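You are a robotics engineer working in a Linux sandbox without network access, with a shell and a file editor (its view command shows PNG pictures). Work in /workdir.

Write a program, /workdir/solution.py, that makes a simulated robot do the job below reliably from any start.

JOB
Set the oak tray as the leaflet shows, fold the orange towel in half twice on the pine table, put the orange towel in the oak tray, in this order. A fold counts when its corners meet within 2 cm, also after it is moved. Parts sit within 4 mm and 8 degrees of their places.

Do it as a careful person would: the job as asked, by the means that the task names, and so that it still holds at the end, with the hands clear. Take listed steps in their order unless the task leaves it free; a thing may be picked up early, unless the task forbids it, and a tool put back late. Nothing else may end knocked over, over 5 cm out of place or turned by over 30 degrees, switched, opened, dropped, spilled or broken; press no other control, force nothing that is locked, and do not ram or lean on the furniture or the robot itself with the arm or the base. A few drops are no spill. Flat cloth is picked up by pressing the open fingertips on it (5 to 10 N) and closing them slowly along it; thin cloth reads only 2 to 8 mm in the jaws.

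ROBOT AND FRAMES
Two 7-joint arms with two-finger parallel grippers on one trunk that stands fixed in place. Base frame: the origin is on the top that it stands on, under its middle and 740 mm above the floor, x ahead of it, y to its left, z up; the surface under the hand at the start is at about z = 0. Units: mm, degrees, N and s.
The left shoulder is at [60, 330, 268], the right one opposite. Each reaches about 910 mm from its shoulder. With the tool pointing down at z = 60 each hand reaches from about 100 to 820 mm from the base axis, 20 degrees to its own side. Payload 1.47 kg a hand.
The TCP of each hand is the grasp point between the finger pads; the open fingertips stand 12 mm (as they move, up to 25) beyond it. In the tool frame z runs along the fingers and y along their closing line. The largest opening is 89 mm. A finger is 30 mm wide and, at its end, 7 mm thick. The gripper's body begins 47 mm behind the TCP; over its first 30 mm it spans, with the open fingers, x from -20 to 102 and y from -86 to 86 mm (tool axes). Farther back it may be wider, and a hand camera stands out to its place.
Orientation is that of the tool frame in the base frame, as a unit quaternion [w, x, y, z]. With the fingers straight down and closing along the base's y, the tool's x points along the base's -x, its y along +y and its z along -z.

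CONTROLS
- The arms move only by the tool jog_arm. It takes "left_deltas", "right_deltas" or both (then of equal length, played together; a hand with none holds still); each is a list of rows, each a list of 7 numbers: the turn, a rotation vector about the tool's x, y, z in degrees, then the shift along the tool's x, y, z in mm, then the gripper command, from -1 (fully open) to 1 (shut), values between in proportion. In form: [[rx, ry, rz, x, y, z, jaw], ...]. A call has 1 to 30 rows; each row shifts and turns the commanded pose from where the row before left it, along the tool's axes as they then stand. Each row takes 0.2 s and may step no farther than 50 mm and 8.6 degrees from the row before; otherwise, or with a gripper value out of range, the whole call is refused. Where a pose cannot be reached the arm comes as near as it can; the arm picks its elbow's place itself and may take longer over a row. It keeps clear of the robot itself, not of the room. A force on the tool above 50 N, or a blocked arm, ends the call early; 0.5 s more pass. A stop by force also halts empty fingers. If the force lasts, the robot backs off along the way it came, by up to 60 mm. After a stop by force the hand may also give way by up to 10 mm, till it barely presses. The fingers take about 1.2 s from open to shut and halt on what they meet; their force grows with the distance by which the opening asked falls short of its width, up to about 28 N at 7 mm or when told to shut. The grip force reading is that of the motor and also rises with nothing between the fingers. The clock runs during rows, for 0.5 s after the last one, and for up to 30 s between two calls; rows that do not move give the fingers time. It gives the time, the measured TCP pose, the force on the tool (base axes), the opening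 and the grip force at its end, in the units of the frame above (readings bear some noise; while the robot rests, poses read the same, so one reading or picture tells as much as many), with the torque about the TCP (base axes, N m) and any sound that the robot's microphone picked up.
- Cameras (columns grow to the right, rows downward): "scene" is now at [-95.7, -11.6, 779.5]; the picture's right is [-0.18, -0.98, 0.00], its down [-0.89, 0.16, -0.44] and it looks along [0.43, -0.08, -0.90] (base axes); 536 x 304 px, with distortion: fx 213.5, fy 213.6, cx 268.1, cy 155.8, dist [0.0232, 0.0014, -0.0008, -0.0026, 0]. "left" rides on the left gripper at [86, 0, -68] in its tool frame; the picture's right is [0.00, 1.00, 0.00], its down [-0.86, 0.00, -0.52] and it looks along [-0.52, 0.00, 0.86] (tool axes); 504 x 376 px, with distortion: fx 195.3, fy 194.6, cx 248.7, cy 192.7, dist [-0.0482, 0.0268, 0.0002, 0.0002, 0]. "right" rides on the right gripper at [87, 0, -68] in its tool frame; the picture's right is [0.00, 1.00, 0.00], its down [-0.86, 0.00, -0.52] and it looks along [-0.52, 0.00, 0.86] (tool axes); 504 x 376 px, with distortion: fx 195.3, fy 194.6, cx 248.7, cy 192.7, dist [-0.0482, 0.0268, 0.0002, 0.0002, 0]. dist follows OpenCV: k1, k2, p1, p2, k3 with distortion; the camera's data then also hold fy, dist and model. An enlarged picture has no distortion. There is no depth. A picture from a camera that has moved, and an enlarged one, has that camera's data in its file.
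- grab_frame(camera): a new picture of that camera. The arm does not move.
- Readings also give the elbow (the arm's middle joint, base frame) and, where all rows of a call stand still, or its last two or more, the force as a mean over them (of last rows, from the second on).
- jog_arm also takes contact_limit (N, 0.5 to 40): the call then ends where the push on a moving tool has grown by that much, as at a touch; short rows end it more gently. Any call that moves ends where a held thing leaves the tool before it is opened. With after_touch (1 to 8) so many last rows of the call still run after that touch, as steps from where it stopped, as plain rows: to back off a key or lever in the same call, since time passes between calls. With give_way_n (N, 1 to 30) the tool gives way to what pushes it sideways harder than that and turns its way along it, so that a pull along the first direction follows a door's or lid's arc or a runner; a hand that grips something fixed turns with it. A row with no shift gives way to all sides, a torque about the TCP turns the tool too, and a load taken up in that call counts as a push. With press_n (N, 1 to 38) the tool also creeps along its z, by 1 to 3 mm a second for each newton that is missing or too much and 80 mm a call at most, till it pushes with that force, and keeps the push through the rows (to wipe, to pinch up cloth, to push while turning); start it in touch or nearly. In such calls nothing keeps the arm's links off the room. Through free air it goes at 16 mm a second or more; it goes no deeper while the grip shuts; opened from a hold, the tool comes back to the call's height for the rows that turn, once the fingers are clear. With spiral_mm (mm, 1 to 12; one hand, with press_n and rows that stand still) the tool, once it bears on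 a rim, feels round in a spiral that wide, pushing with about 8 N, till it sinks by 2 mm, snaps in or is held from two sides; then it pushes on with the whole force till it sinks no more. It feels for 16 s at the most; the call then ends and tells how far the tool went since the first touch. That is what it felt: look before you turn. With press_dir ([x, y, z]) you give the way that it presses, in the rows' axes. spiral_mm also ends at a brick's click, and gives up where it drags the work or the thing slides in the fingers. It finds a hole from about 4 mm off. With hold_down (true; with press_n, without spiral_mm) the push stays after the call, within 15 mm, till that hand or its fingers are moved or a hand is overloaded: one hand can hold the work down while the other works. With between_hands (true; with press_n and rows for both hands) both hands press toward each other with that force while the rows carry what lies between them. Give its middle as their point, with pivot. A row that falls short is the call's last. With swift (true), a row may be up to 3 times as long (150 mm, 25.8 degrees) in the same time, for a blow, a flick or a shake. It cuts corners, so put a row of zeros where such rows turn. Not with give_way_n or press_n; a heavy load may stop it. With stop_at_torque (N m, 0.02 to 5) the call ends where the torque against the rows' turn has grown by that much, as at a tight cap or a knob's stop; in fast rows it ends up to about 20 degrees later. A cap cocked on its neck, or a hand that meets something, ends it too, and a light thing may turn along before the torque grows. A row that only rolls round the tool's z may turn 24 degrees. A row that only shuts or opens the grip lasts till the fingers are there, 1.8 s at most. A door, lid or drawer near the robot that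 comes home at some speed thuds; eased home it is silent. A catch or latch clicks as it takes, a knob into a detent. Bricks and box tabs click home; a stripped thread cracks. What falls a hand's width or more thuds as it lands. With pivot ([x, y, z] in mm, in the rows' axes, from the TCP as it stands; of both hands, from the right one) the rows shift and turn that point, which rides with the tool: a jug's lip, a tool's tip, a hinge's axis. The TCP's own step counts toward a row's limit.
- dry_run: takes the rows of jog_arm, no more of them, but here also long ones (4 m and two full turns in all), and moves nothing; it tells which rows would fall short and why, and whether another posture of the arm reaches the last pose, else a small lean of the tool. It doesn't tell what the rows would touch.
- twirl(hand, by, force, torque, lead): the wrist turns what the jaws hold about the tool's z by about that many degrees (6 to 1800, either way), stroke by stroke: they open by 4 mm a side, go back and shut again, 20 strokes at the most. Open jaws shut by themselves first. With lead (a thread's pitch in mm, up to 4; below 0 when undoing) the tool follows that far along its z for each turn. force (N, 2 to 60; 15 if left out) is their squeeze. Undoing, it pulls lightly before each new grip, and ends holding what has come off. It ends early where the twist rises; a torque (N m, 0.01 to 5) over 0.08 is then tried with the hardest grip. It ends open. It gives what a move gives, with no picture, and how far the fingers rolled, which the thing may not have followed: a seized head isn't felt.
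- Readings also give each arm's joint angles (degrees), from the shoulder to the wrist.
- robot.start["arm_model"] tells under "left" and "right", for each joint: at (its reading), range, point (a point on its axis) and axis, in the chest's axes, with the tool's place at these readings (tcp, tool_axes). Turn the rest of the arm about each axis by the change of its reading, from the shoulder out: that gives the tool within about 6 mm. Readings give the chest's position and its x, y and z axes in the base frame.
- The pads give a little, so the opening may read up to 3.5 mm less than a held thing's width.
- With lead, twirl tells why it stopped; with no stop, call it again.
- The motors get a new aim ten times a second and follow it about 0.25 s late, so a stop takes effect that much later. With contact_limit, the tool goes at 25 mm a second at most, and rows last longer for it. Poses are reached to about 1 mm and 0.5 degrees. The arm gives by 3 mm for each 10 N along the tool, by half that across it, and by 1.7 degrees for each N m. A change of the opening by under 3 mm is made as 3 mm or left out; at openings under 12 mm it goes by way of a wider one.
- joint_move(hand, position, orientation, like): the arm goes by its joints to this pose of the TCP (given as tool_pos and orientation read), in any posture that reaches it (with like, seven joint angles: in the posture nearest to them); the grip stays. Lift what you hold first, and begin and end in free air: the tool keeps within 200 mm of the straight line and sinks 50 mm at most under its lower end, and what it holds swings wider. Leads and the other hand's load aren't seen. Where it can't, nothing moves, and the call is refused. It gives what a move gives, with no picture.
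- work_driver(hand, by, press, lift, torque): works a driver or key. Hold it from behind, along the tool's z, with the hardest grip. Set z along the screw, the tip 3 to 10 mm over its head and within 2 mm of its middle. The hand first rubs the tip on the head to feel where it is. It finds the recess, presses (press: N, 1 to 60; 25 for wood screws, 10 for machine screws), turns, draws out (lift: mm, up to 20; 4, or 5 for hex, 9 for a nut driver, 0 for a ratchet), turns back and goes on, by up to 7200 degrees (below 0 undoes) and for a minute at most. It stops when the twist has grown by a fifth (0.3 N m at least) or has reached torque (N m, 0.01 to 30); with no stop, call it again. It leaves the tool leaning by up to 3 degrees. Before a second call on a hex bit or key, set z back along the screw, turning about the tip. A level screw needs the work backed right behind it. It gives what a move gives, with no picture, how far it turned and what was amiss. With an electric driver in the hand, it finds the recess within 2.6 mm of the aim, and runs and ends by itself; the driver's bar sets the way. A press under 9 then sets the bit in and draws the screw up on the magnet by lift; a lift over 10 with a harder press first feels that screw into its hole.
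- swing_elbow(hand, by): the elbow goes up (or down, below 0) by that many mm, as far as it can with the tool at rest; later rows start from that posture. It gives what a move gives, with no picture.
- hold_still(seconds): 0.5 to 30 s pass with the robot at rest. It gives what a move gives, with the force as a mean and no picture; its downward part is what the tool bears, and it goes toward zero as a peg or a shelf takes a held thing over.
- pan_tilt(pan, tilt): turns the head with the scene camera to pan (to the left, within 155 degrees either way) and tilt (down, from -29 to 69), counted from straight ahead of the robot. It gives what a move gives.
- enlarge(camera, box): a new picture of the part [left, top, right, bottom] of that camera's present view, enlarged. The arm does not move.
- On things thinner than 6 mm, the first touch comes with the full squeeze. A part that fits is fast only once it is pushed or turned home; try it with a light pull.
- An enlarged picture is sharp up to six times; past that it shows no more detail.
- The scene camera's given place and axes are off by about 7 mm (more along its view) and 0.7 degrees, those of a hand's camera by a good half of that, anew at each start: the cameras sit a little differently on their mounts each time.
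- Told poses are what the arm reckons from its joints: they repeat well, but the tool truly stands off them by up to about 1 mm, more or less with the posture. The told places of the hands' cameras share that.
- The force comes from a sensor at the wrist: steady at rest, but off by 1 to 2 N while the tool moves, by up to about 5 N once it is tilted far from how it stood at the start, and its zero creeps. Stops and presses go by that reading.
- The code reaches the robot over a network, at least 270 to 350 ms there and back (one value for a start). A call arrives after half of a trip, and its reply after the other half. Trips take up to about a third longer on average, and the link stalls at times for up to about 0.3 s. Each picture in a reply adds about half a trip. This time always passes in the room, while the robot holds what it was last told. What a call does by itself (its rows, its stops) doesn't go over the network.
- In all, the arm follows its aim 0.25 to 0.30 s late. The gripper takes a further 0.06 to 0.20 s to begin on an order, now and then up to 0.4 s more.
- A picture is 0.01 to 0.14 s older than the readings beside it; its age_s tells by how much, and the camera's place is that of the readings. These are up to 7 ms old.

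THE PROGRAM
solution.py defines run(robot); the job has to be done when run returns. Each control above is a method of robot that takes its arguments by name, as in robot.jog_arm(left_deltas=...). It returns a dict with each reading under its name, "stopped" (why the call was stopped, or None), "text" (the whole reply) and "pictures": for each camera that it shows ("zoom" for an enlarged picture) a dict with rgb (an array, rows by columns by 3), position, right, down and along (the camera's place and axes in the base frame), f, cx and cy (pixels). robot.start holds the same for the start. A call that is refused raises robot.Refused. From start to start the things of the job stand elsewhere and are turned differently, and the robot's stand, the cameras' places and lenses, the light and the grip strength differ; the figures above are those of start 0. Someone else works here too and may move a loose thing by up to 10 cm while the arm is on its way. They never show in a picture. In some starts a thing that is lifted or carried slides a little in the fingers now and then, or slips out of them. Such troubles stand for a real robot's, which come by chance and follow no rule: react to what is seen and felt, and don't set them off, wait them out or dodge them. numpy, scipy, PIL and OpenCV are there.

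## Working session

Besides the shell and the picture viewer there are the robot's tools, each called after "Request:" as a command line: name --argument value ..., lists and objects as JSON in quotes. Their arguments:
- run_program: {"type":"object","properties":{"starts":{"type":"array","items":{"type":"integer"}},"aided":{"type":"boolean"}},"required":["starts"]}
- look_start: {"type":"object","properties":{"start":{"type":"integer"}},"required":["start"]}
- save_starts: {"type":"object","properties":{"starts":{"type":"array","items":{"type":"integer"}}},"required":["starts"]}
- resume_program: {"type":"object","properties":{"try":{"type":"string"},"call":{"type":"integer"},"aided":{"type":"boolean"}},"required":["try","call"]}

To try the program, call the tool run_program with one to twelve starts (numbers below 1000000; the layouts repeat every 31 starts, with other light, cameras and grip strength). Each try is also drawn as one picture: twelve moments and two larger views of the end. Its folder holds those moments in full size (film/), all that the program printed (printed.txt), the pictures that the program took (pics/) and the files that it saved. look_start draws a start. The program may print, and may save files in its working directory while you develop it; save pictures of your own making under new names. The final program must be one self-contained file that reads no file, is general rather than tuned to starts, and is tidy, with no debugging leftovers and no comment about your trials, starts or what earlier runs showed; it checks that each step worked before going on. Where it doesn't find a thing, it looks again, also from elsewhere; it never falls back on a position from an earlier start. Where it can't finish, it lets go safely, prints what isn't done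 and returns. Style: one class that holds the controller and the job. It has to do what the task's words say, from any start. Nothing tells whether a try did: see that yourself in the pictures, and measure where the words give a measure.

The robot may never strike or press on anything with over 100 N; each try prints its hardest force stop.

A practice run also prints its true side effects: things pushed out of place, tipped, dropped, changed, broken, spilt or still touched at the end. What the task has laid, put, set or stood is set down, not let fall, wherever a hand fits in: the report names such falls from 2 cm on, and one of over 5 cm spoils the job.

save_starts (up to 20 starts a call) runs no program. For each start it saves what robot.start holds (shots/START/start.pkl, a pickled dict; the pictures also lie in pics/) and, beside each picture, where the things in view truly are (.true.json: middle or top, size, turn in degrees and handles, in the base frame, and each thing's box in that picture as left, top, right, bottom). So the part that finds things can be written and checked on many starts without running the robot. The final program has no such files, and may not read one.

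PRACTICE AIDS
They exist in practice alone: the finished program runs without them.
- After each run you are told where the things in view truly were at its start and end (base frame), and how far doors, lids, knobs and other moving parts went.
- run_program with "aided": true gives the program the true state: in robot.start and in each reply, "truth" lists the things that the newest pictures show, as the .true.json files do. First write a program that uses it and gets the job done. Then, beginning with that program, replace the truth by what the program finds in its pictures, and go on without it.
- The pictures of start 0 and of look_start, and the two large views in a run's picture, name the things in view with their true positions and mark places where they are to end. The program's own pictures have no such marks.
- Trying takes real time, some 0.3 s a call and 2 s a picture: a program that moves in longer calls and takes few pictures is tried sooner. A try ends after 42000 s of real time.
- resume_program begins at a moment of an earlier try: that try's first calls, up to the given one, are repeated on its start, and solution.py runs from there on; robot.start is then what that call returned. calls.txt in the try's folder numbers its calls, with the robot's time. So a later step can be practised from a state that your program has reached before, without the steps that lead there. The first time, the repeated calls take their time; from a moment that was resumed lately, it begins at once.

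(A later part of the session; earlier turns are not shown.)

```bash
cd /workdir; cat src/0_geometry.py src/1_vision.py
```

```text
"""Sets the oak tray as the leaflet shows, folds the orange towel twice and lays it in the tray.

Lengths are mm, angles degrees. A pose is a pair (position, axes) in the base frame.
"""
import itertools

import cv2
import numpy as np
from scipy.optimize import least_squares
from scipy.signal import correlate
from scipy.spatial import KDTree
from scipy.spatial.transform import Rotation

SHOULDER = {"left": np.array([60.0, 330.0, 268.0]), "right": np.array([60.0, -330.0, 268.0])}
SIDE = {"left": -1, "right": 1}
FULL_OPEN = 88.8
AHEAD, LEFT, UP = np.eye(3)


# ---------------------------------------------------------------- geometry

def other(hand):
    return "left" if hand == "right" else "right"


def rot(vector):
    return Rotation.from_rotvec(vector, degrees=True).as_matrix()


def rotvec(matrix):
    return Rotation.from_matrix(matrix).as_rotvec(degrees=True)


def norm(v):
    return np.linalg.norm(v, axis=-1)


def unit(v):
    return np.asarray(v, float) / np.maximum(norm(v), 1e-9)[..., None]


def bearing(v):
    return float(np.degrees(np.arctan2(v[1], v[0])))


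def toward(angle):
    return np.array([np.cos(np.radians(angle)), np.sin(np.radians(angle)), 0.0])


def angle_between(a, b):
    return np.degrees(np.arccos(np.clip((unit(a) * unit(b)).sum(-1), -1, 1)))


def swing(a, b):
    """The shortest rotation vector that takes direction a to b."""
    return unit(np.cross(a, b)) * angle_between(a, b)


def wrap(angle, period=360):
    return (angle + period / 2) % period - period / 2


def at(p, z):
    return np.array([p[0], p[1], z], float)


def placed(pose, points):
    return pose[0] + np.asarray(points, float) @ pose[1].T


def within(pose, points):
    return (np.asarray(points, float) - pose[0]) @ pose[1]


def compose(outer, inner):
    return placed(outer, inner[0]), outer[1] @ inner[1]


def inverse(pose):
    return -pose[0] @ pose[1], pose[1].T


def raised(pose, by):
    return pose[0] + by * UP, pose[1]


def attitude(heading, lean=0.0, lean_to=0.0):
    """Tool axes with the camera side at `heading` and the fingers leaning from straight down toward `lean_to`."""
    return rot(np.cross(toward(lean_to), UP) * lean) @ rot(UP * heading) @ np.diag([1.0, -1.0, -1.0])


def split(axes):
    """The heading of tool axes and their lean as a rotation vector."""
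    lean = swing(-UP, axes[:, 2])
    return bearing(rot(-lean) @ axes[:, 0]), lean


def tip_length(width):
    """How far the fingertips stand beyond the TCP at this opening."""
    return float(np.interp(width, [0, 20, 30, 40, 50, 70, FULL_OPEN], [24.5, 25.1, 24.8, 24.1, 22.7, 18.6, 12.1]))


def spot(point, axes, z):
    """The pose that puts the shut fingertips over `point`, their lowest edge at height z."""
    return at(point, z + 10 * abs(axes[2, 0]) + 4 * abs(axes[2, 1])) - 25 * axes[:, 2], axes


def ring(z, x, y=None, corner=None):
    """A circle of radius x, or a rounded rectangle with half sides x and y, at height z."""
    y, corner = (x, x) if y is None else (y, corner)
    angles = np.radians(np.arange(5, 360, 10))
    c, s = np.cos(angles), np.sin(angles)
    return np.c_[np.sign(c) * (x - corner) + corner * c, np.sign(s) * (y - corner) + corner * s, np.full(36, z)]


def along_loop(loop, count):
    """Evenly spaced points round a closed polygon, and its direction at each."""
    sides = np.roll(loop, -1, 0) - loop
    ends = np.cumsum(norm(sides))
    marks = (np.arange(count) + 0.5) * ends[-1] / count
    i = np.searchsorted(ends, marks)
    return loop[i] + sides[i] - unit(sides[i]) * (ends[i] - marks)[:, None], unit(sides[i])


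def hand_pieces(width):
    """Convex pieces of the fingers and the gripper's body, in tool axes."""
    tip, half = tip_length(width), width / 2
    pad = [(x, half + y, tip - back) for back, wide, thick in ((0, 10, 7), (30, 15, 14))
           for x in (-wide, wide) for y in (0, thick)]
    link = pad[4:] + [(x, y, -47) for x in (-17, 17) for y in (0.7 * half, 0.5 * half + 64)]
    body = list(itertools.product((-20, 40), (-60, 60), (-47, -77)))
    return [np.array(piece) * [1, side, 1] for piece in (pad, link) for side in (1, -1)] + [np.array(body, float)]


def hand_cloud(width):
    """Points spread through the fingers, the gripper's body, the camera and the wrist, in tool axes."""
    rest = [((40, 102), (-22, 22), (-47, -95)), ((-42, 42), (-42, 42), (-105, -200))]
    pieces = hand_pieces(width) + [np.array(list(itertools.product(*spans))) for spans in rest]
    return np.concatenate([np.linspace(a, b, 4) for piece in pieces for a, b in itertools.combinations(piece, 2)])


# ---------------------------------------------------------------- the things of the job

class Shape:
    """A rigid thing: convex pieces, its colour as a streak in chroma, the ways it can lie, and rims of hollows."""

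    def __init__(self, pieces, colour, stances, rims=(), round_=False, hollow=True):
        self.pieces, self.points = pieces, np.concatenate(pieces)
        self.colour, self.rims, self.round = colour, rims, round_
        self.stances, self.hollow = stances, hollow

    def rest_height(self, axes):
        return -(self.points @ axes[2]).min()

    def distance(self, pose, points):
        """How far points are from the thing's bounding cylinder or box; below zero inside."""
        low, high = self.points.min(0), self.points.max(0)
        local = within(pose, points) - (low + high) / 2
        beyond = abs(local) - (high - low) / 2
        if self.round:
            beyond = np.stack([norm(local[..., :2]) - high[0], beyond[..., 2]], -1)
        return norm(np.maximum(beyond, 0)) + np.minimum(beyond.max(-1), 0)

    def outline(self, pose, eye, count):
        """Points on the visible edges, their outward normals across the line of sight, and which are rims."""
        look = unit(pose[0] - eye)
        across = np.linalg.svd(look[None])[2][1:]

        def flat(points):
            return np.float32((points - eye) @ across.T / ((points - eye) @ look)[:, None])

        pieces = [placed(pose, piece) for piece in self.pieces]
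        hulls = [piece[cv2.convexHull(flat(piece), returnPoints=False)[:, 0]] for piece in pieces]
        loops = hulls + [placed(pose, rim) for rim in self.rims if look @ pose[1][:, 2] < -0.2]
        lengths = [norm(np.roll(loop, 1, 0) - loop).sum() for loop in loops]
        found = []
        for i, loop in enumerate(loops):
            points, tangents = along_loop(loop, max(8, round(count * lengths[i] / sum(lengths))))
            normals = unit(np.cross(tangents, points - eye))
            normals *= np.sign((normals * (points - points.mean(0))).sum())
            for point, normal, q in zip(points, normals, flat(points).tolist()):
                if i >= len(hulls) or all(cv2.pointPolygonTest(flat(h), q, False) < 0 for h in hulls if h is not loop):
                    found.append((point, normal, i >= len(hulls)))
        return [np.array(column) for column in zip(*found)]


def stack(*rings):
    return np.concatenate([ring(*r) for r in rings])


def box(*spans):
    return np.array(list(itertools.product(*spans)), float)


def turned(step, span=360, tipped=(0, 0, 0)):
    return [rot(UP * yaw) @ rot(tipped) for yaw in range(0, span, step)]


def bottle(colour):
    body, cap = stack((-36, 13), (-34, 14.5), (16.5, 14.5), (22, 9.5)), stack((23, 11.2), (34.5, 11.2), (36, 9.5))
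    return Shape([body, cap], colour, turned(360) + turned(20, tipped=90 * LEFT), round_=True)


WELLS = {"yellow": (92, 107, 15.7), "pink": (92, 68, 15.7), "teal": (92, 29, 15.7), "crock": (92, -20, 24),
         "dish": (92, -92.5, 28, 39, 0.1)}
TRAY_FLOOR, WELL_TOP, TRAY_RIM, BAY_MIDDLE = 6, 18, 24, (-38, 0, 0)
ORANGE = [(0.5, 0.42), (1.1, 1.0), 0.13]
WHITE = [(-0.01, -0.02), (0.05, 0.08), 0.05]
SHAPES = {
    "yellow": bottle([(0.03, 0.5), (0.2, 1.0), 0.06]),
    "pink": bottle([(0.12, -0.02), (0.42, 0.06), 0.07]),
    "teal": bottle([(-0.3, 0.02), (-0.7, 0.05), 0.09]),
    "crock": Shape([stack((-23, 21), (-13, 22.5), (12, 22.5), (23, 20))], [(-0.15, -0.18), (0.25, -0.4), 0.09],
                   turned(360) + turned(30, tipped=90 * LEFT), [ring(22, 15.5)], round_=True),
    "cork": Shape([stack((-0.2, 19), (8.5, 19), (10.5, 17.8)), stack((-10.5, 14), (-0.2, 15))],
                  [(0.15, 0.38), (0.35, 0.66), 0.05], turned(360), [ring(10, 18)], round_=True, hollow=False),
    "dish": Shape([stack((-12, 25.5, 36, 7.5), (11, 27, 38, 8), (12, 26, 37, 7))], WHITE, turned(12, 180),
                  [ring(12, 23, 34, 3)]),
    "soap": Shape([stack((-11, 14, 25, 3), (-6, 17, 28, 6.5), (6, 17, 28, 6.5), (11, 14, 25, 3))],
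                  [(-0.03, 0.3), (-0.06, 0.7), 0.05], turned(15, 180) + turned(15, 180, 90 * LEFT)),
    "tray": Shape([box((-135, 50), (-140, 140), (0, TRAY_RIM)), box((50, 135), (-140, 140), (0, WELL_TOP))],
                  [(0.18, 0.33), (0.36, 0.52), 0.07], turned(3),
                  [ring(WELL_TOP, *well[2:]) + at(well, 0) for well in WELLS.values()]),
    "board": Shape([box((-42.5, 42.5), (-220, 220), (0, 8))], [(0.22, 0.2), (0.42, 0.42), 0.05], turned(2, 180)),
    "leaflet": Shape([np.r_[box([94], (-210, 210), [2]), box([-51], (-210, 210), [265])]], WHITE,
                     [rot(UP * yaw) for yaw in range(-12, 13, 2)]),
}
PITCH = 4
GRID = np.stack(np.meshgrid(np.arange(100, 780, PITCH), np.arange(-660, 600, PITCH), 0.0, indexing="ij"), -1)[:, :, 0]
PARTS = ("yellow", "pink", "teal", "crock", "cork", "dish", "soap")


# ---------------------------------------------------------------- vision

class View:
    """A picture with its camera, corrected by the camera's offset on its mount."""

    def __init__(self, picture, mount, hidden=()):
        self.told = np.array(picture["position"]), np.c_[picture["right"], picture["down"], picture["along"]]
        self.focal = np.array([picture["f"], picture.get("fy", picture["f"])])
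        self.middle = np.array([picture["cx"], picture["cy"]])
        self.dist = np.array(picture.get("dist", np.zeros(5)), float)
        self.rgb = np.ascontiguousarray(picture["rgb"])
        self.lab = cv2.cvtColor(cv2.GaussianBlur(np.float32(self.rgb) / 255, (0, 0), 0.6), cv2.COLOR_RGB2Lab)
        self.lab[..., 0] *= 0.7
        self.chroma = -np.diff(np.log(np.float32(self.rgb) + 8))
        self.likenesses = {}
        self.remount(mount)
        self.clear = np.ones(self.rgb.shape[:2], np.uint8)
        for piece in hidden:
            self.hide(piece)

    def remount(self, mount):
        self.pose = compose(self.told, (mount[:3], rot(mount[3:])))

    def hide(self, piece):
        """Marks what a convex piece covers as not seen."""
        piece = piece[within(self.pose, piece)[:, 2] > 5]
        if len(piece) > 2:
            hull = cv2.convexHull(np.int32(self.project(piece)))
            cv2.fillConvexPoly(self.clear, hull, 0)
            cv2.polylines(self.clear, [hull], True, 0, int(self.focal[0] / 20))

    def project(self, points):
        local = within(self.pose, points)
        x, y = np.moveaxis(np.clip(local[..., :2] / np.maximum(local[..., 2:], 1), -2, 2), -1, 0)
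        k1, k2, p1, p2, k3 = self.dist
        r2 = x * x + y * y
        gain = 1 + r2 * (k1 + r2 * (k2 + r2 * k3)) + 2 * (p1 * y + p2 * x)
        return np.stack([x * gain + p2 * r2, y * gain + p1 * r2], -1) * self.focal + self.middle

    def sight(self, pixels):
        """Unit lines of sight in the camera's axes."""
        matrix = np.r_[np.c_[np.diag(self.focal), self.middle], [UP]]
        flat = cv2.undistortPoints(np.float64(pixels).reshape(-1, 1, 2), matrix, self.dist)[:, 0]
        return unit(np.c_[flat, np.ones(len(flat))])

    def likeness(self, colour):
        key = str(colour)
        if key not in self.likenesses:
            offset, streak = self.chroma - np.float32(colour[0]), np.float32(colour[1]) - np.float32(colour[0])
            off = norm(offset - np.clip(offset @ streak / (streak @ streak), 0, 1)[..., None] * streak)
            self.likenesses[key] = np.float32(1 / (1 + (off / colour[2] / 1.3) ** 4))
        return self.likenesses[key]


def sample(image, pixels):
    return cv2.remap(image, np.float32(pixels), None, cv2.INTER_LINEAR)


def calibrate(views):
    """The mount offset of a hand camera that makes matched features of its views agree."""
    sift = cv2.SIFT_create(1500, contrastThreshold=0.015, enable_precise_upscale=True)
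    features, pairs = [], []
    for view in views:
        keys, codes = sift.detectAndCompute(cv2.cvtColor(view.rgb, cv2.COLOR_RGB2GRAY), view.clear)
        features.append((view.told, view.sight([key.pt for key in keys]), codes))
    for (first, a, a_codes), (second, b, b_codes) in itertools.combinations(features, 2):
        good = [m for m, n in cv2.BFMatcher().knnMatch(a_codes, b_codes, k=2) if m.distance < 0.8 * n.distance]
        if good and norm(first[0] - second[0]) > 40:
            pairs.append((first, second, a[[m.queryIdx for m in good]], b[[m.trainIdx for m in good]]))

    def misses(mount):
        out, turn = [], rot(mount[3:])
        for first, second, a, b in pairs:
            a, b = a @ (first[1] @ turn).T, b @ (second[1] @ turn).T
            base = placed(first, mount[:3]) - placed(second, mount[:3])
            out.append((np.cross(base, a) * b).sum(1) / np.hypot(norm(np.cross(base, a)), norm(np.cross(base, b))))
        return np.concatenate(out) * views[0].focal[0]

    mount = np.zeros(6)
    for gate, scale in ((10, 2), (3, 0.5), (1.2, 0.3)):
        kept = abs(misses(mount)) < gate
        mount = least_squares(lambda m: np.r_[misses(m)[kept], m[:3] / 13, m[3:] / 1.3], mount,
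                              loss="cauchy", f_scale=scale).x
    return mount


def agreement(shape, views, pose, shifts, turns, slack, count):
    """How well the shape's edges match the views, from 0 to 1, for each of many small changes of a pose."""
    total, weight = 0, 0
    for view in views:
        points, normals, rim = shape.outline(pose, view.pose[0], count)
        outward = view.project(points + normals) - view.project(points)
        pixels = view.project(pose[0] + shifts[:, None] + (points - pose[0]) @ turns.transpose(0, 2, 1))
        inner, outer = pixels - max(slack, 2.5) * outward, pixels + max(slack, 2.5) * outward
        step = sample(view.lab, pixels + slack * outward) - sample(view.lab, pixels - slack * outward)
        like = view.likeness(shape.colour)
        inside, outside = sample(like, inner), sample(like, outer)
        contrast = np.where(rim, np.maximum(step[..., 0] * (1 if shape.hollow else -1), 0), norm(step))
        colour = np.where(rim, 0.3 + 0.7 * outside, (0.3 + 0.7 * inside) * (1 - 0.6 * outside))
        seen = sample(view.clear, inner) & sample(view.clear, outer)
        total = total + (seen * colour * contrast / (contrast + 6)).mean(1)
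        weight = weight + seen.mean(1)
    return total / np.maximum(weight, 0.5 * min(len(views), 3))


def refine(shape, views, pose, shift, turn, frame=np.eye(3), rounds=12):
    """Anneals a pose within the given spreads along and about the axes of `frame`; gives its score and itself."""
    random, count = np.random.default_rng(0), 90 + 30 * len(shape.rims)
    for scale in np.geomspace(1, 0.1, rounds):
        steps = random.normal(size=(160, 6)) * scale * np.r_[shift, turn]
        shifts, turns = steps[:, :3] @ frame.T, steps[:, 3:] @ frame.T
        if shape.round:
            turns -= np.outer(turns @ pose[1][:, 2], pose[1][:, 2])
        scores = agreement(shape, views, pose, shifts, rot(turns), max(0.7, scale * max(shift)), count)
        best = np.argsort(-scores)[:8]
        pose = pose[0] + shifts[best].mean(0), rot(turns[best].mean(0)) @ pose[1]
    return agreement(shape, views, pose, np.zeros((1, 3)), np.eye(3)[None], 1.5, count)[0], pose


def settle(name, views, pose, spread):
    """Refines a pose that may be about `spread` mm off; gives its score and itself."""
    shape = SHAPES[name]
    if name not in PARTS:
        return refine(shape, views, pose, [spread, spread, 0], [0, 0, spread / 3])
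    lying = abs(pose[1][2, 2]) < 0.5
    level = rot(swing(pose[1][:, 2], at(pose[1][:, 2], 0) if lying else UP)) @ pose[1]
    flat = refine(shape, views, (pose[0], level), [spread] * 3, [0, 0, 2 * spread])
    tilted = refine(shape, views, flat[1], [2] * 3, [8] * 3)
    return tilted if tilted[0] > flat[0] + 0.02 else flat


def colour_vote(colour, views, points):
    """The share of the views that show the colour at each point."""
    pixels = [view.project(points) for view in views]
    seen = [sample(view.clear, px) for view, px in zip(views, pixels)]
    likes = [sample(view.likeness(colour), px) for view, px in zip(views, pixels)]
    return np.float32((np.array(likes) * seen).sum(0) / (np.sum(seen, 0) + 0.5))


def blur(image, spread):
    return cv2.GaussianBlur(image, (0, 0), spread)


def expanse(colour, views):
    """The spots of the grid in or beside a patch of the colour that is larger than any of the parts."""
    _, labels, stats, _ = cv2.connectedComponentsWithStats(np.uint8(colour_vote(colour, views, GRID + 20 * UP) > 0.45))
    return cv2.dilate(np.uint8((stats[labels, cv2.CC_STAT_AREA] * PITCH ** 2 > 9000) & (labels > 0)), None, iterations=4)


def part_guesses(shape, views):
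    """For each way a small part can lie: the height of its middle, and how much each spot looks like a blob of it."""
    votes = {}
    for axes in shape.stances:
        height = round(shape.rest_height(axes) + 5)
        if height not in votes:
            vote = colour_vote(shape.colour, views, GRID + height * UP)
            votes[height] = blur(vote, 2) - 0.7 * blur(vote, 8)
        yield axes, height, votes[height]


def edge_guesses(shape, views):
    """For each turn of a large thing: how well its low edges line up with those seen, at each spot."""
    points, normals, _ = shape.outline((np.zeros(3), np.eye(3)), 1e4 * UP, 500)
    points, normals = points[points[:, 2] < 30], normals[points[:, 2] < 30]
    edges, seen = 0, 0.5
    for view in views:
        pixels = view.project(GRID + np.median(points[:, 2]) * UP)
        clear = cv2.erode(sample(view.clear, pixels), None)
        dx, dy = np.gradient(sample(blur(view.lab, 1), pixels), axis=(0, 1))
        doubled = ((dx + 1j * dy) ** 2).sum(-1)
        edges, seen = edges + clear * doubled / (abs(doubled) + 6), seen + clear
    for axes in shape.stances:
        template = np.zeros((131, 131), complex)
        cells = np.int32(np.round(points @ axes[:2].T / PITCH)) + 65
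        np.add.at(template, tuple(cells.T), (normals @ axes[:2].T @ [1, 1j]) ** 2)
        yield axes, 0, correlate(edges / seen, template, "same").real


def search(name, views, allowed):
    """The best match of a thing among the allowed spots of the grid: its score and pose."""
    shape, small = SHAPES[name], name in PARTS
    too_large = expanse(shape.colour, views) * small
    guesses, found = [], []
    for axes, height, vote in (part_guesses if small else edge_guesses)(shape, views):
        vote = (vote * (1 - 0.7 * too_large))[allowed]
        best = np.argsort(-vote)[:400 if small else 60]
        guesses.append((vote[best[0]], GRID[allowed][best] + height * UP, axes))

    def merit(score, pose):
        afloat = abs(pose[0][2] - shape.rest_height(pose[1]) - 25) > 33
        return score - 0.2 * afloat - 0.2 * too_large.flat[norm(GRID - at(pose[0], 0)).argmin()]

    for _, spots, axes in sorted(guesses, key=lambda guess: -guess[0])[:24]:
        while len(spots):
            near = norm(spots - spots[0]) < 60
            scores = agreement(shape, views, (spots[0], axes), spots[near] - spots[0], np.eye(3)[None], 3,
                               32 if small else 100)
            pose = spots[near][scores.argmax()], axes
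            found.append((merit(scores.max(), pose), pose))
            spots = spots[~near]
    found.sort(key=lambda match: -match[0])
    return max((settle(name, views, pose, 4) for _, pose in found[:4]), key=lambda match: merit(*match))
```

```bash
cd /workdir; cat src/3_arm.py src/4_control.py
```

```text
# ---------------------------------------------------------------- arm kinematics

class Arm:
    """One arm's kinematics, worked out for many postures (rows of joint angles) at once."""

    def __init__(self, hand, model):
        self.hand = hand
        self.zero, self.range, self.points, self.axes, self.tcp = (
            np.array(model[key], float) for key in ("at", "range", "point", "axis", "tcp"))
        self.range[3, 0] = 25  # a straighter elbow is too near its singularity
        self.tool_axes = np.array(model["tool_axes"]).T
        self.leaflet = np.array([[0.0, 0.0, -1e4]])

    def forward(self, postures):
        turn, shift, points, axes = np.eye(3)[None].repeat(len(postures), 0), SHOULDER[self.hand] * UP, [], []
        for point, axis, change in zip(self.points, self.axes, (postures - self.zero).T):
            points.append(turn @ point + shift)
            axes.append(turn @ axis)
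            turn = turn @ rot(change[:, None] * axis)
            shift = points[-1] - turn @ point
        return turn @ self.tcp + shift, turn @ self.tool_axes, np.stack(points, 1), np.stack(axes, 1)

    def reach(self, postures, pose, rounds, first_joint=0):
        """The least joint changes toward a pose, as the robot's own controller makes them, and what is left."""
        postures = postures.copy()
        for _ in range(rounds):
            tcp, tool, points, axes = self.forward(postures)
            miss = np.c_[pose[0] - tcp, rotvec(pose[1] @ tool.transpose(0, 2, 1))]
            rates = np.concatenate([np.radians(np.cross(axes, tcp[:, None] - points)), axes], 2)[:, first_joint:]
            step = (rates @ np.linalg.solve(rates.transpose(0, 2, 1) @ rates + 1e-3 * np.eye(6), miss[..., None]))[..., 0]
            postures[:, first_joint:] += step / np.maximum(1, abs(step).max(1, keepdims=True) / 25)
        return postures, abs(miss).max(1)

    def postures(self, pose):
        out = bearing(pose[0] - SHOULDER[self.hand])
        roll = SIDE[self.hand] * wrap(out - split(pose[1])[0])
        seeds = np.array([[first, second, 0.8 * wrap(SIDE[self.hand] * out - first), 100, fifth, 50, roll - fifth]
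                          for first in range(10, 171, 10) for second in (-40, 40) for fifth in (-80, 0, 80)], float)
        found, miss = self.reach(seeds, pose, 16, first_joint=1)
        found = wrap(found[miss < 0.5])
        return found[np.unique(np.round(found / 4), axis=0, return_index=True)[1]]

    def room(self, postures):
        """The least margin to a joint's stop (degrees), the leaflet or the table (mm)."""
        tcp, tool, points, axes = self.forward(postures)
        stops = np.minimum(postures - self.range[:, 0], self.range[:, 1] - postures).min(1)
        along, inward = SIDE[self.hand] * axes[:, 2], SIDE[self.hand] * axes[:, 1]
        sheet = (self.leaflet - points[0, 0]).T
        a, b, c = along @ sheet, inward @ sheet, np.cross(along, inward) @ sheet
        upper_arm = np.sqrt((a - a.clip(0, 290)) ** 2 + (b - b.clip(0, 85)) ** 2 + c ** 2).min(1) - 62
        links = np.stack([points[:, 3], points[:, [3, 5]].mean(1), points[:, 5], points[:, 6] - 97 * tool[:, :, 2]], 1)
        forearm = norm(links[:, :, None] - self.leaflet).min((1, 2)) - 75
        wrist = norm((tcp - 130 * tool[:, :, 2])[:, None] - self.leaflet).min(1) - 50
        return np.min([stops, upper_arm, forearm, wrist, links[..., 2].min(1) - 140], 0)

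    def rehearse(self, postures, poses):
        """The least room on the way through the poses, from each posture."""
        room = np.full(len(postures), 99.0)
        for pose in poses:
            postures, miss = self.reach(postures, pose, 3)
            room = np.minimum(room, np.where(miss > 1, -miss - 20, self.room(postures)))
        return room


def coordinates(hand, pose, roll=0.0):
    """A pose as position, heading and lean, the heading unwound to where the wrist can roll."""
    heading, lean = split(pose[1])
    middle = bearing(pose[0] - SHOULDER[hand]) - SIDE[hand] * roll
    return np.r_[pose[0], middle + wrap(heading - middle), lean]


def tracks(starts, paths, step, turn):
    """Each hand's path cut into small steps, the hands passing their waypoints together."""
    rows = {hand: [starts[hand]] for hand in paths}
    for goals in zip(*paths.values()):
        ends = {hand: coordinates(hand, goal) for hand, goal in zip(paths, goals)}
        gaps = [ends[hand] - rows[hand][-1] for hand in paths]
        count = int(max(max(norm(gap[:3]) / step, (abs(gap[3]) + norm(gap[4:])) / turn) for gap in gaps)) + 1
        for hand in paths:
            rows[hand] += list(np.linspace(rows[hand][-1], ends[hand], count + 1)[1:])
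    return {hand: [(row[:3], rot(row[4:]) @ attitude(row[3])) for row in rows[hand]] for hand in paths}


# ---------------------------------------------------------------- controller and job

class Setback(Exception):
    """A step did not work; it may be tried again."""


class Job:
    GRIP_HEIGHT = {"yellow": 4, "pink": 4, "teal": 4, "crock": 6, "cork": 7.5, "dish": 9, "soap": 5.5}
    HOLDER = {"cork": "crock", "soap": "dish"}
    SEAT_HEIGHT = {"cork": 23, "soap": 2.5}
    SURVEY = {"left": [(450, 300, 300, -135, 0, 0), (540, 320, 240, -90, 30, -20), (470, 260, 250, -45, 0, 0),
                       (480, 200, 210, -10, 28, -90), (500, 330, 230, 10, 22, 150), (480, 420, 280, -60, 20, 30),
                       (450, 500, 300, -90, 0, 0)],
              "right": [(450, -260, 300, 135, 0, 0), (580, -250, 240, 90, 30, 0), (520, -240, 230, 45, 0, 0),
                        (430, -270, 230, 0, 22, 180), (450, -110, 230, 0, 0, 0), (430, 80, 220, -15, 25, 110),
                        (520, -20, 230, -60, 0, 0)]}

    def __init__(self, robot):
        self.robot, self.last = robot, robot.start
        self.arms = {hand: Arm(hand, robot.start["arm_model"][hand]) for hand in SIDE}
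        self.opening = {hand: FULL_OPEN for hand in SIDE}
        self.mount = {camera: np.zeros(6) for camera in ("scene", *SIDE)}
        self.lens = {hand: View(robot.start["pictures"][hand], np.zeros(6)) for hand in SIDE}
        for hand, lens in self.lens.items():
            lens.pose = compose(inverse(self.pose(hand)), lens.told)
        self.where = {}
        self.cloth = np.zeros((0, 3))

    # ------------------------------------------------------------ moving

    def call(self, name, **arguments):
        reply = getattr(self.robot, name)(**arguments)
        if "left_tool_pos" in reply:
            self.last = reply
        return reply

    def pose(self, hand):
        w, *vector = self.last[hand + "_orientation"]
        return np.array(self.last[hand + "_tool_pos"], float), Rotation.from_quat([*vector, w]).as_matrix()

    def width(self, hand):
        return self.last[hand + "_width"]

    def here(self, hand):
        return coordinates(hand, self.pose(hand), self.last[hand + "_joint angles"][6])

    def jaw(self, hand):
        return float(1 - 2 * min(self.opening[hand] / FULL_OPEN, 1))

    def plan(self, hand, path, sway=150):
        """The room that the arm has along a path, and the posture to begin it in if the present one won't do."""
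        arm, now = self.arms[hand], np.array([self.last[hand + "_joint angles"]], float)
        direct = arm.rehearse(now, tracks({hand: self.here(hand)}, {hand: path}, 50, 12)[hand][1:])[0]
        if direct >= 10:
            return direct, None
        postures = arm.postures(path[0])
        if not len(postures):
            return direct, None
        room = arm.rehearse(postures, tracks({hand: coordinates(hand, path[0])}, {hand: path[1:]}, 50, 12)[hand])
        start, end = self.pose(hand), path[0]
        corners = np.r_[np.concatenate(hand_pieces(self.width(hand))), [[102, 0, -47]]]
        floor = min(placed(start, corners)[:, 2].min(), placed(end, corners)[:, 2].min(), 120) - 25
        for share in np.linspace(0.1, 0.9, 7):
            between = now + share * (postures - now)
            tcp, tool = arm.forward(between)[:2]
            off = norm(tcp - start[0] - share * (end[0] - start[0]))
            lowest = tcp[:, 2] + (tool[:, 2] @ corners.T).min(1)
            room = np.min([room, arm.room(between) + 4, sway + 10 - off, lowest - floor,
                           tcp[:, 2] - min(start[0][2], end[0][2]) + 45], 0)
        best = np.argmax(np.minimum(room, 16) - abs(postures - now).max(1) / 40)
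        return (room[best], postures[best]) if room[best] > direct + 2 else (direct, None)

    def ready(self, hand, path, sway=150):
        """Goes to the start of a path, in a posture from which the arm can follow all of it."""
        posture = self.plan(hand, path, sway)[1]
        if posture is not None:
            *vector, w = Rotation.from_matrix(path[0][1]).as_quat().tolist()
            try:
                self.call("joint_move", hand=hand, position=path[0][0].tolist(), orientation=[w, *vector],
                          like=posture.tolist())
            except self.robot.Refused:
                pass
        self.move(hand, path[0])

    def follow(self, paths, step=45, **options):
        """Moves the hands through their waypoints. With a contact limit, tells whether something was touched."""
        rows = {}
        for hand, poses in tracks({hand: self.here(hand) for hand in paths}, paths, step, 8).items():
            steps = [compose(inverse(a), b) for a, b in zip(poses, poses[1:])]
            rows[hand + "_deltas"] = [np.r_[rotvec(turn), shift, self.jaw(hand)].tolist() for shift, turn in steps]
        for first in range(0, len(steps), 30):
            reply = self.call("jog_arm", **{key: value[first:first + 30] for key, value in rows.items()}, **options)
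            if reply["stopped"] and "contact_limit" in options and "left the tool" not in reply["stopped"]:
                return True
            if reply["stopped"] or "out of reach" in reply["text"]:
                raise Setback(reply["stopped"] or "a pose is out of reach")
        return False

    def move(self, hand, *path, **options):
        return self.follow({hand: path}, **options)

    def grip(self, hands, width):
        """Opens or shuts the jaws. A grip that stalls before it squeezes is eased and shut again."""
        self.opening.update({hand: width for hand in hands})
        self.call("jog_arm", **{hand + "_deltas": [[0] * 6 + [self.jaw(hand)]] for hand in hands})
        for hand in list(hands) * 2:
            if width == 0 and self.last[hand + "_gripper_force"] < 13:
                eased = 1 - 2 * min((self.width(hand) + 6) / FULL_OPEN, 1)
                self.call("jog_arm", **{hand + "_deltas": [[0] * 6 + [eased], [0] * 6 + [1]]})

    def rise(self, hand, height):
        position, axes = self.pose(hand)
        if position[2] < height - 5:
            self.move(hand, (at(position, height), axes))

    def park(self, hand):
        home = np.array([440.0, -470 * SIDE[hand], 290])
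        if norm(self.pose(hand)[0] - home) > 50:
            self.rise(hand, 170)
            self.ready(hand, [(home, attitude(70 * SIDE[hand]))])

    def clearance(self, points, ignore=()):
        """How near points come to the table, the cloths and the other things."""
        gaps = [points[:, 2].min() + 3]
        for name, pose in self.where.items():
            x, y, z = within(pose, points).T
            if name == "leaflet":
                gaps.append(np.maximum(0.877 * (x - 94) + 0.48 * z, abs(y) - 210).min())
            elif name == "tray":
                outside = np.max([abs(x) - 135, abs(y) - 140, z + 3 - np.where(x > 50, WELL_TOP, TRAY_RIM)], 0)
                in_bay = np.min([88 - abs(x - BAY_MIDDLE[0]), 131 - abs(y), z + 3 - TRAY_FLOOR], 0)
                gaps.append(np.maximum(outside, in_bay).min() + 99 * (name in ignore))
            elif name not in ignore:
                gaps.append(SHAPES[name].distance(pose, points).min())
        if len(self.cloth):
            gaps.append(np.maximum(KDTree(self.cloth[:, :2]).query(points[:, :2])[0], points[:, 2] - 80).min() + 2)
        return min(gaps)

    # ------------------------------------------------------------ looking

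    def view_of(self, camera, picture):
        pieces = [placed(self.pose(camera), piece) for piece in hand_pieces(self.width(camera))] if camera in SIDE else []
        return View(picture, self.mount[camera], pieces)

    def look(self, camera):
        return self.view_of(camera, self.call("grab_frame", camera=camera)["pictures"][camera])

    def close_up(self, hand, point, radius):
        lens = self.lens[hand]
        corners = within(self.pose(hand), point) + box((-radius, radius), (-radius, radius), [0]) @ lens.pose[1].T
        pixels = np.int32(np.clip(lens.project(corners), 0, np.array(lens.clear.shape[::-1]) - 1))
        if np.ptp(pixels, axis=0).min() < 40:
            return self.look(hand)
        reply = self.call("enlarge", camera=hand, box=np.r_[pixels.min(0), pixels.max(0)].tolist())
        return self.view_of(hand, reply["pictures"]["zoom"])

    def survey(self):
        """Looks the table over with both hands, calibrates their cameras and finds everything."""
        views = {hand: [self.look(hand)] for hand in SIDE}
        self.follow({hand: [(at(self.pose(hand)[0] * [0.9, 1, 1], 300), self.pose(hand)[1])] for hand in SIDE})
        for stops in zip(*self.SURVEY.values()):
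            self.follow({hand: [(np.array(stop[:3], float), attitude(*stop[3:]))] for hand, stop in zip(SIDE, stops)})
            for hand in SIDE:
                views[hand].append(self.look(hand))
        for hand in SIDE:
            self.mount[hand] = calibrate(views[hand])
            for view in views[hand]:
                view.remount(self.mount[hand])
        views = views["right"][2:] + views["left"][3:5]
        for name in ("leaflet", "tray", "board", *PARTS):
            self.where[name] = search(name, views, self.open_table(name))[1]
        self.cloth = GRID[expanse(ORANGE, views) > 0]
        sheet = [(94 - z * 145 / 265, y, z) for z, count in ((265, 22), (200, 8), (130, 8), (60, 8))
                 for y in np.linspace(-210, 210, count)]
        for arm in self.arms.values():
            arm.leaflet = placed(self.where["leaflet"], sheet)

    def open_table(self, name):
        if name == "leaflet":
            return GRID[..., 0] < 320
        x, y, _ = np.moveaxis(within(self.where["leaflet"], GRID), -1, 0)
        return ((x > 105) | (abs(y) > 220)) & (GRID[..., 0] > 180)

    def find_again(self, name):
        """Looks the whole table over for a thing that is not where it was."""
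        self.park("left")
        self.rise("right", 200)
        views = []
        for stop in self.SURVEY["right"][1:]:
            self.ready("right", [(np.array(stop[:3], float), attitude(*stop[3:]))])
            views.append(self.look("right"))
        self.where[name] = search(name, views, self.open_table(name))[1]

    def inspect(self, name):
        """Measures a thing from two close views, and searches for it if it has gone."""
        small = name in PARTS
        for attempt in range(4):
            middle = self.where[name][0] if small else placed(self.where[name], [60, 0, 0])
            hand = "right" if norm((middle - SHOULDER["right"])[:2]) < 650 or middle[1] < 0 else "left"
            self.park(other(hand))
            self.rise(hand, 150)
            views, out = [], bearing(middle - SHOULDER[hand])
            for heading in sorted((out / 2 - 40, out / 2 + 40), key=lambda h: abs(h - self.here(hand)[3])):
                axes = attitude(heading + 10 * attempt)
                self.ready(hand, [(at(middle, 150 if small else 200) + (25 if middle[0] < 550 else -20) * axes[:, 0], axes)])
                views.append(self.close_up(hand, middle, 80 if small else 170))
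            score, pose = search(name, views, (norm(GRID - at(middle, 0)) < 110) & self.open_table(name))
            if score > (0.4 if small else 0.3):
                self.where[name] = pose
                if not small or norm(pose[0] - middle) < 30:
                    return
            elif attempt:
                self.find_again(name)
        raise Setback(f"the {name} is not to be seen")
```

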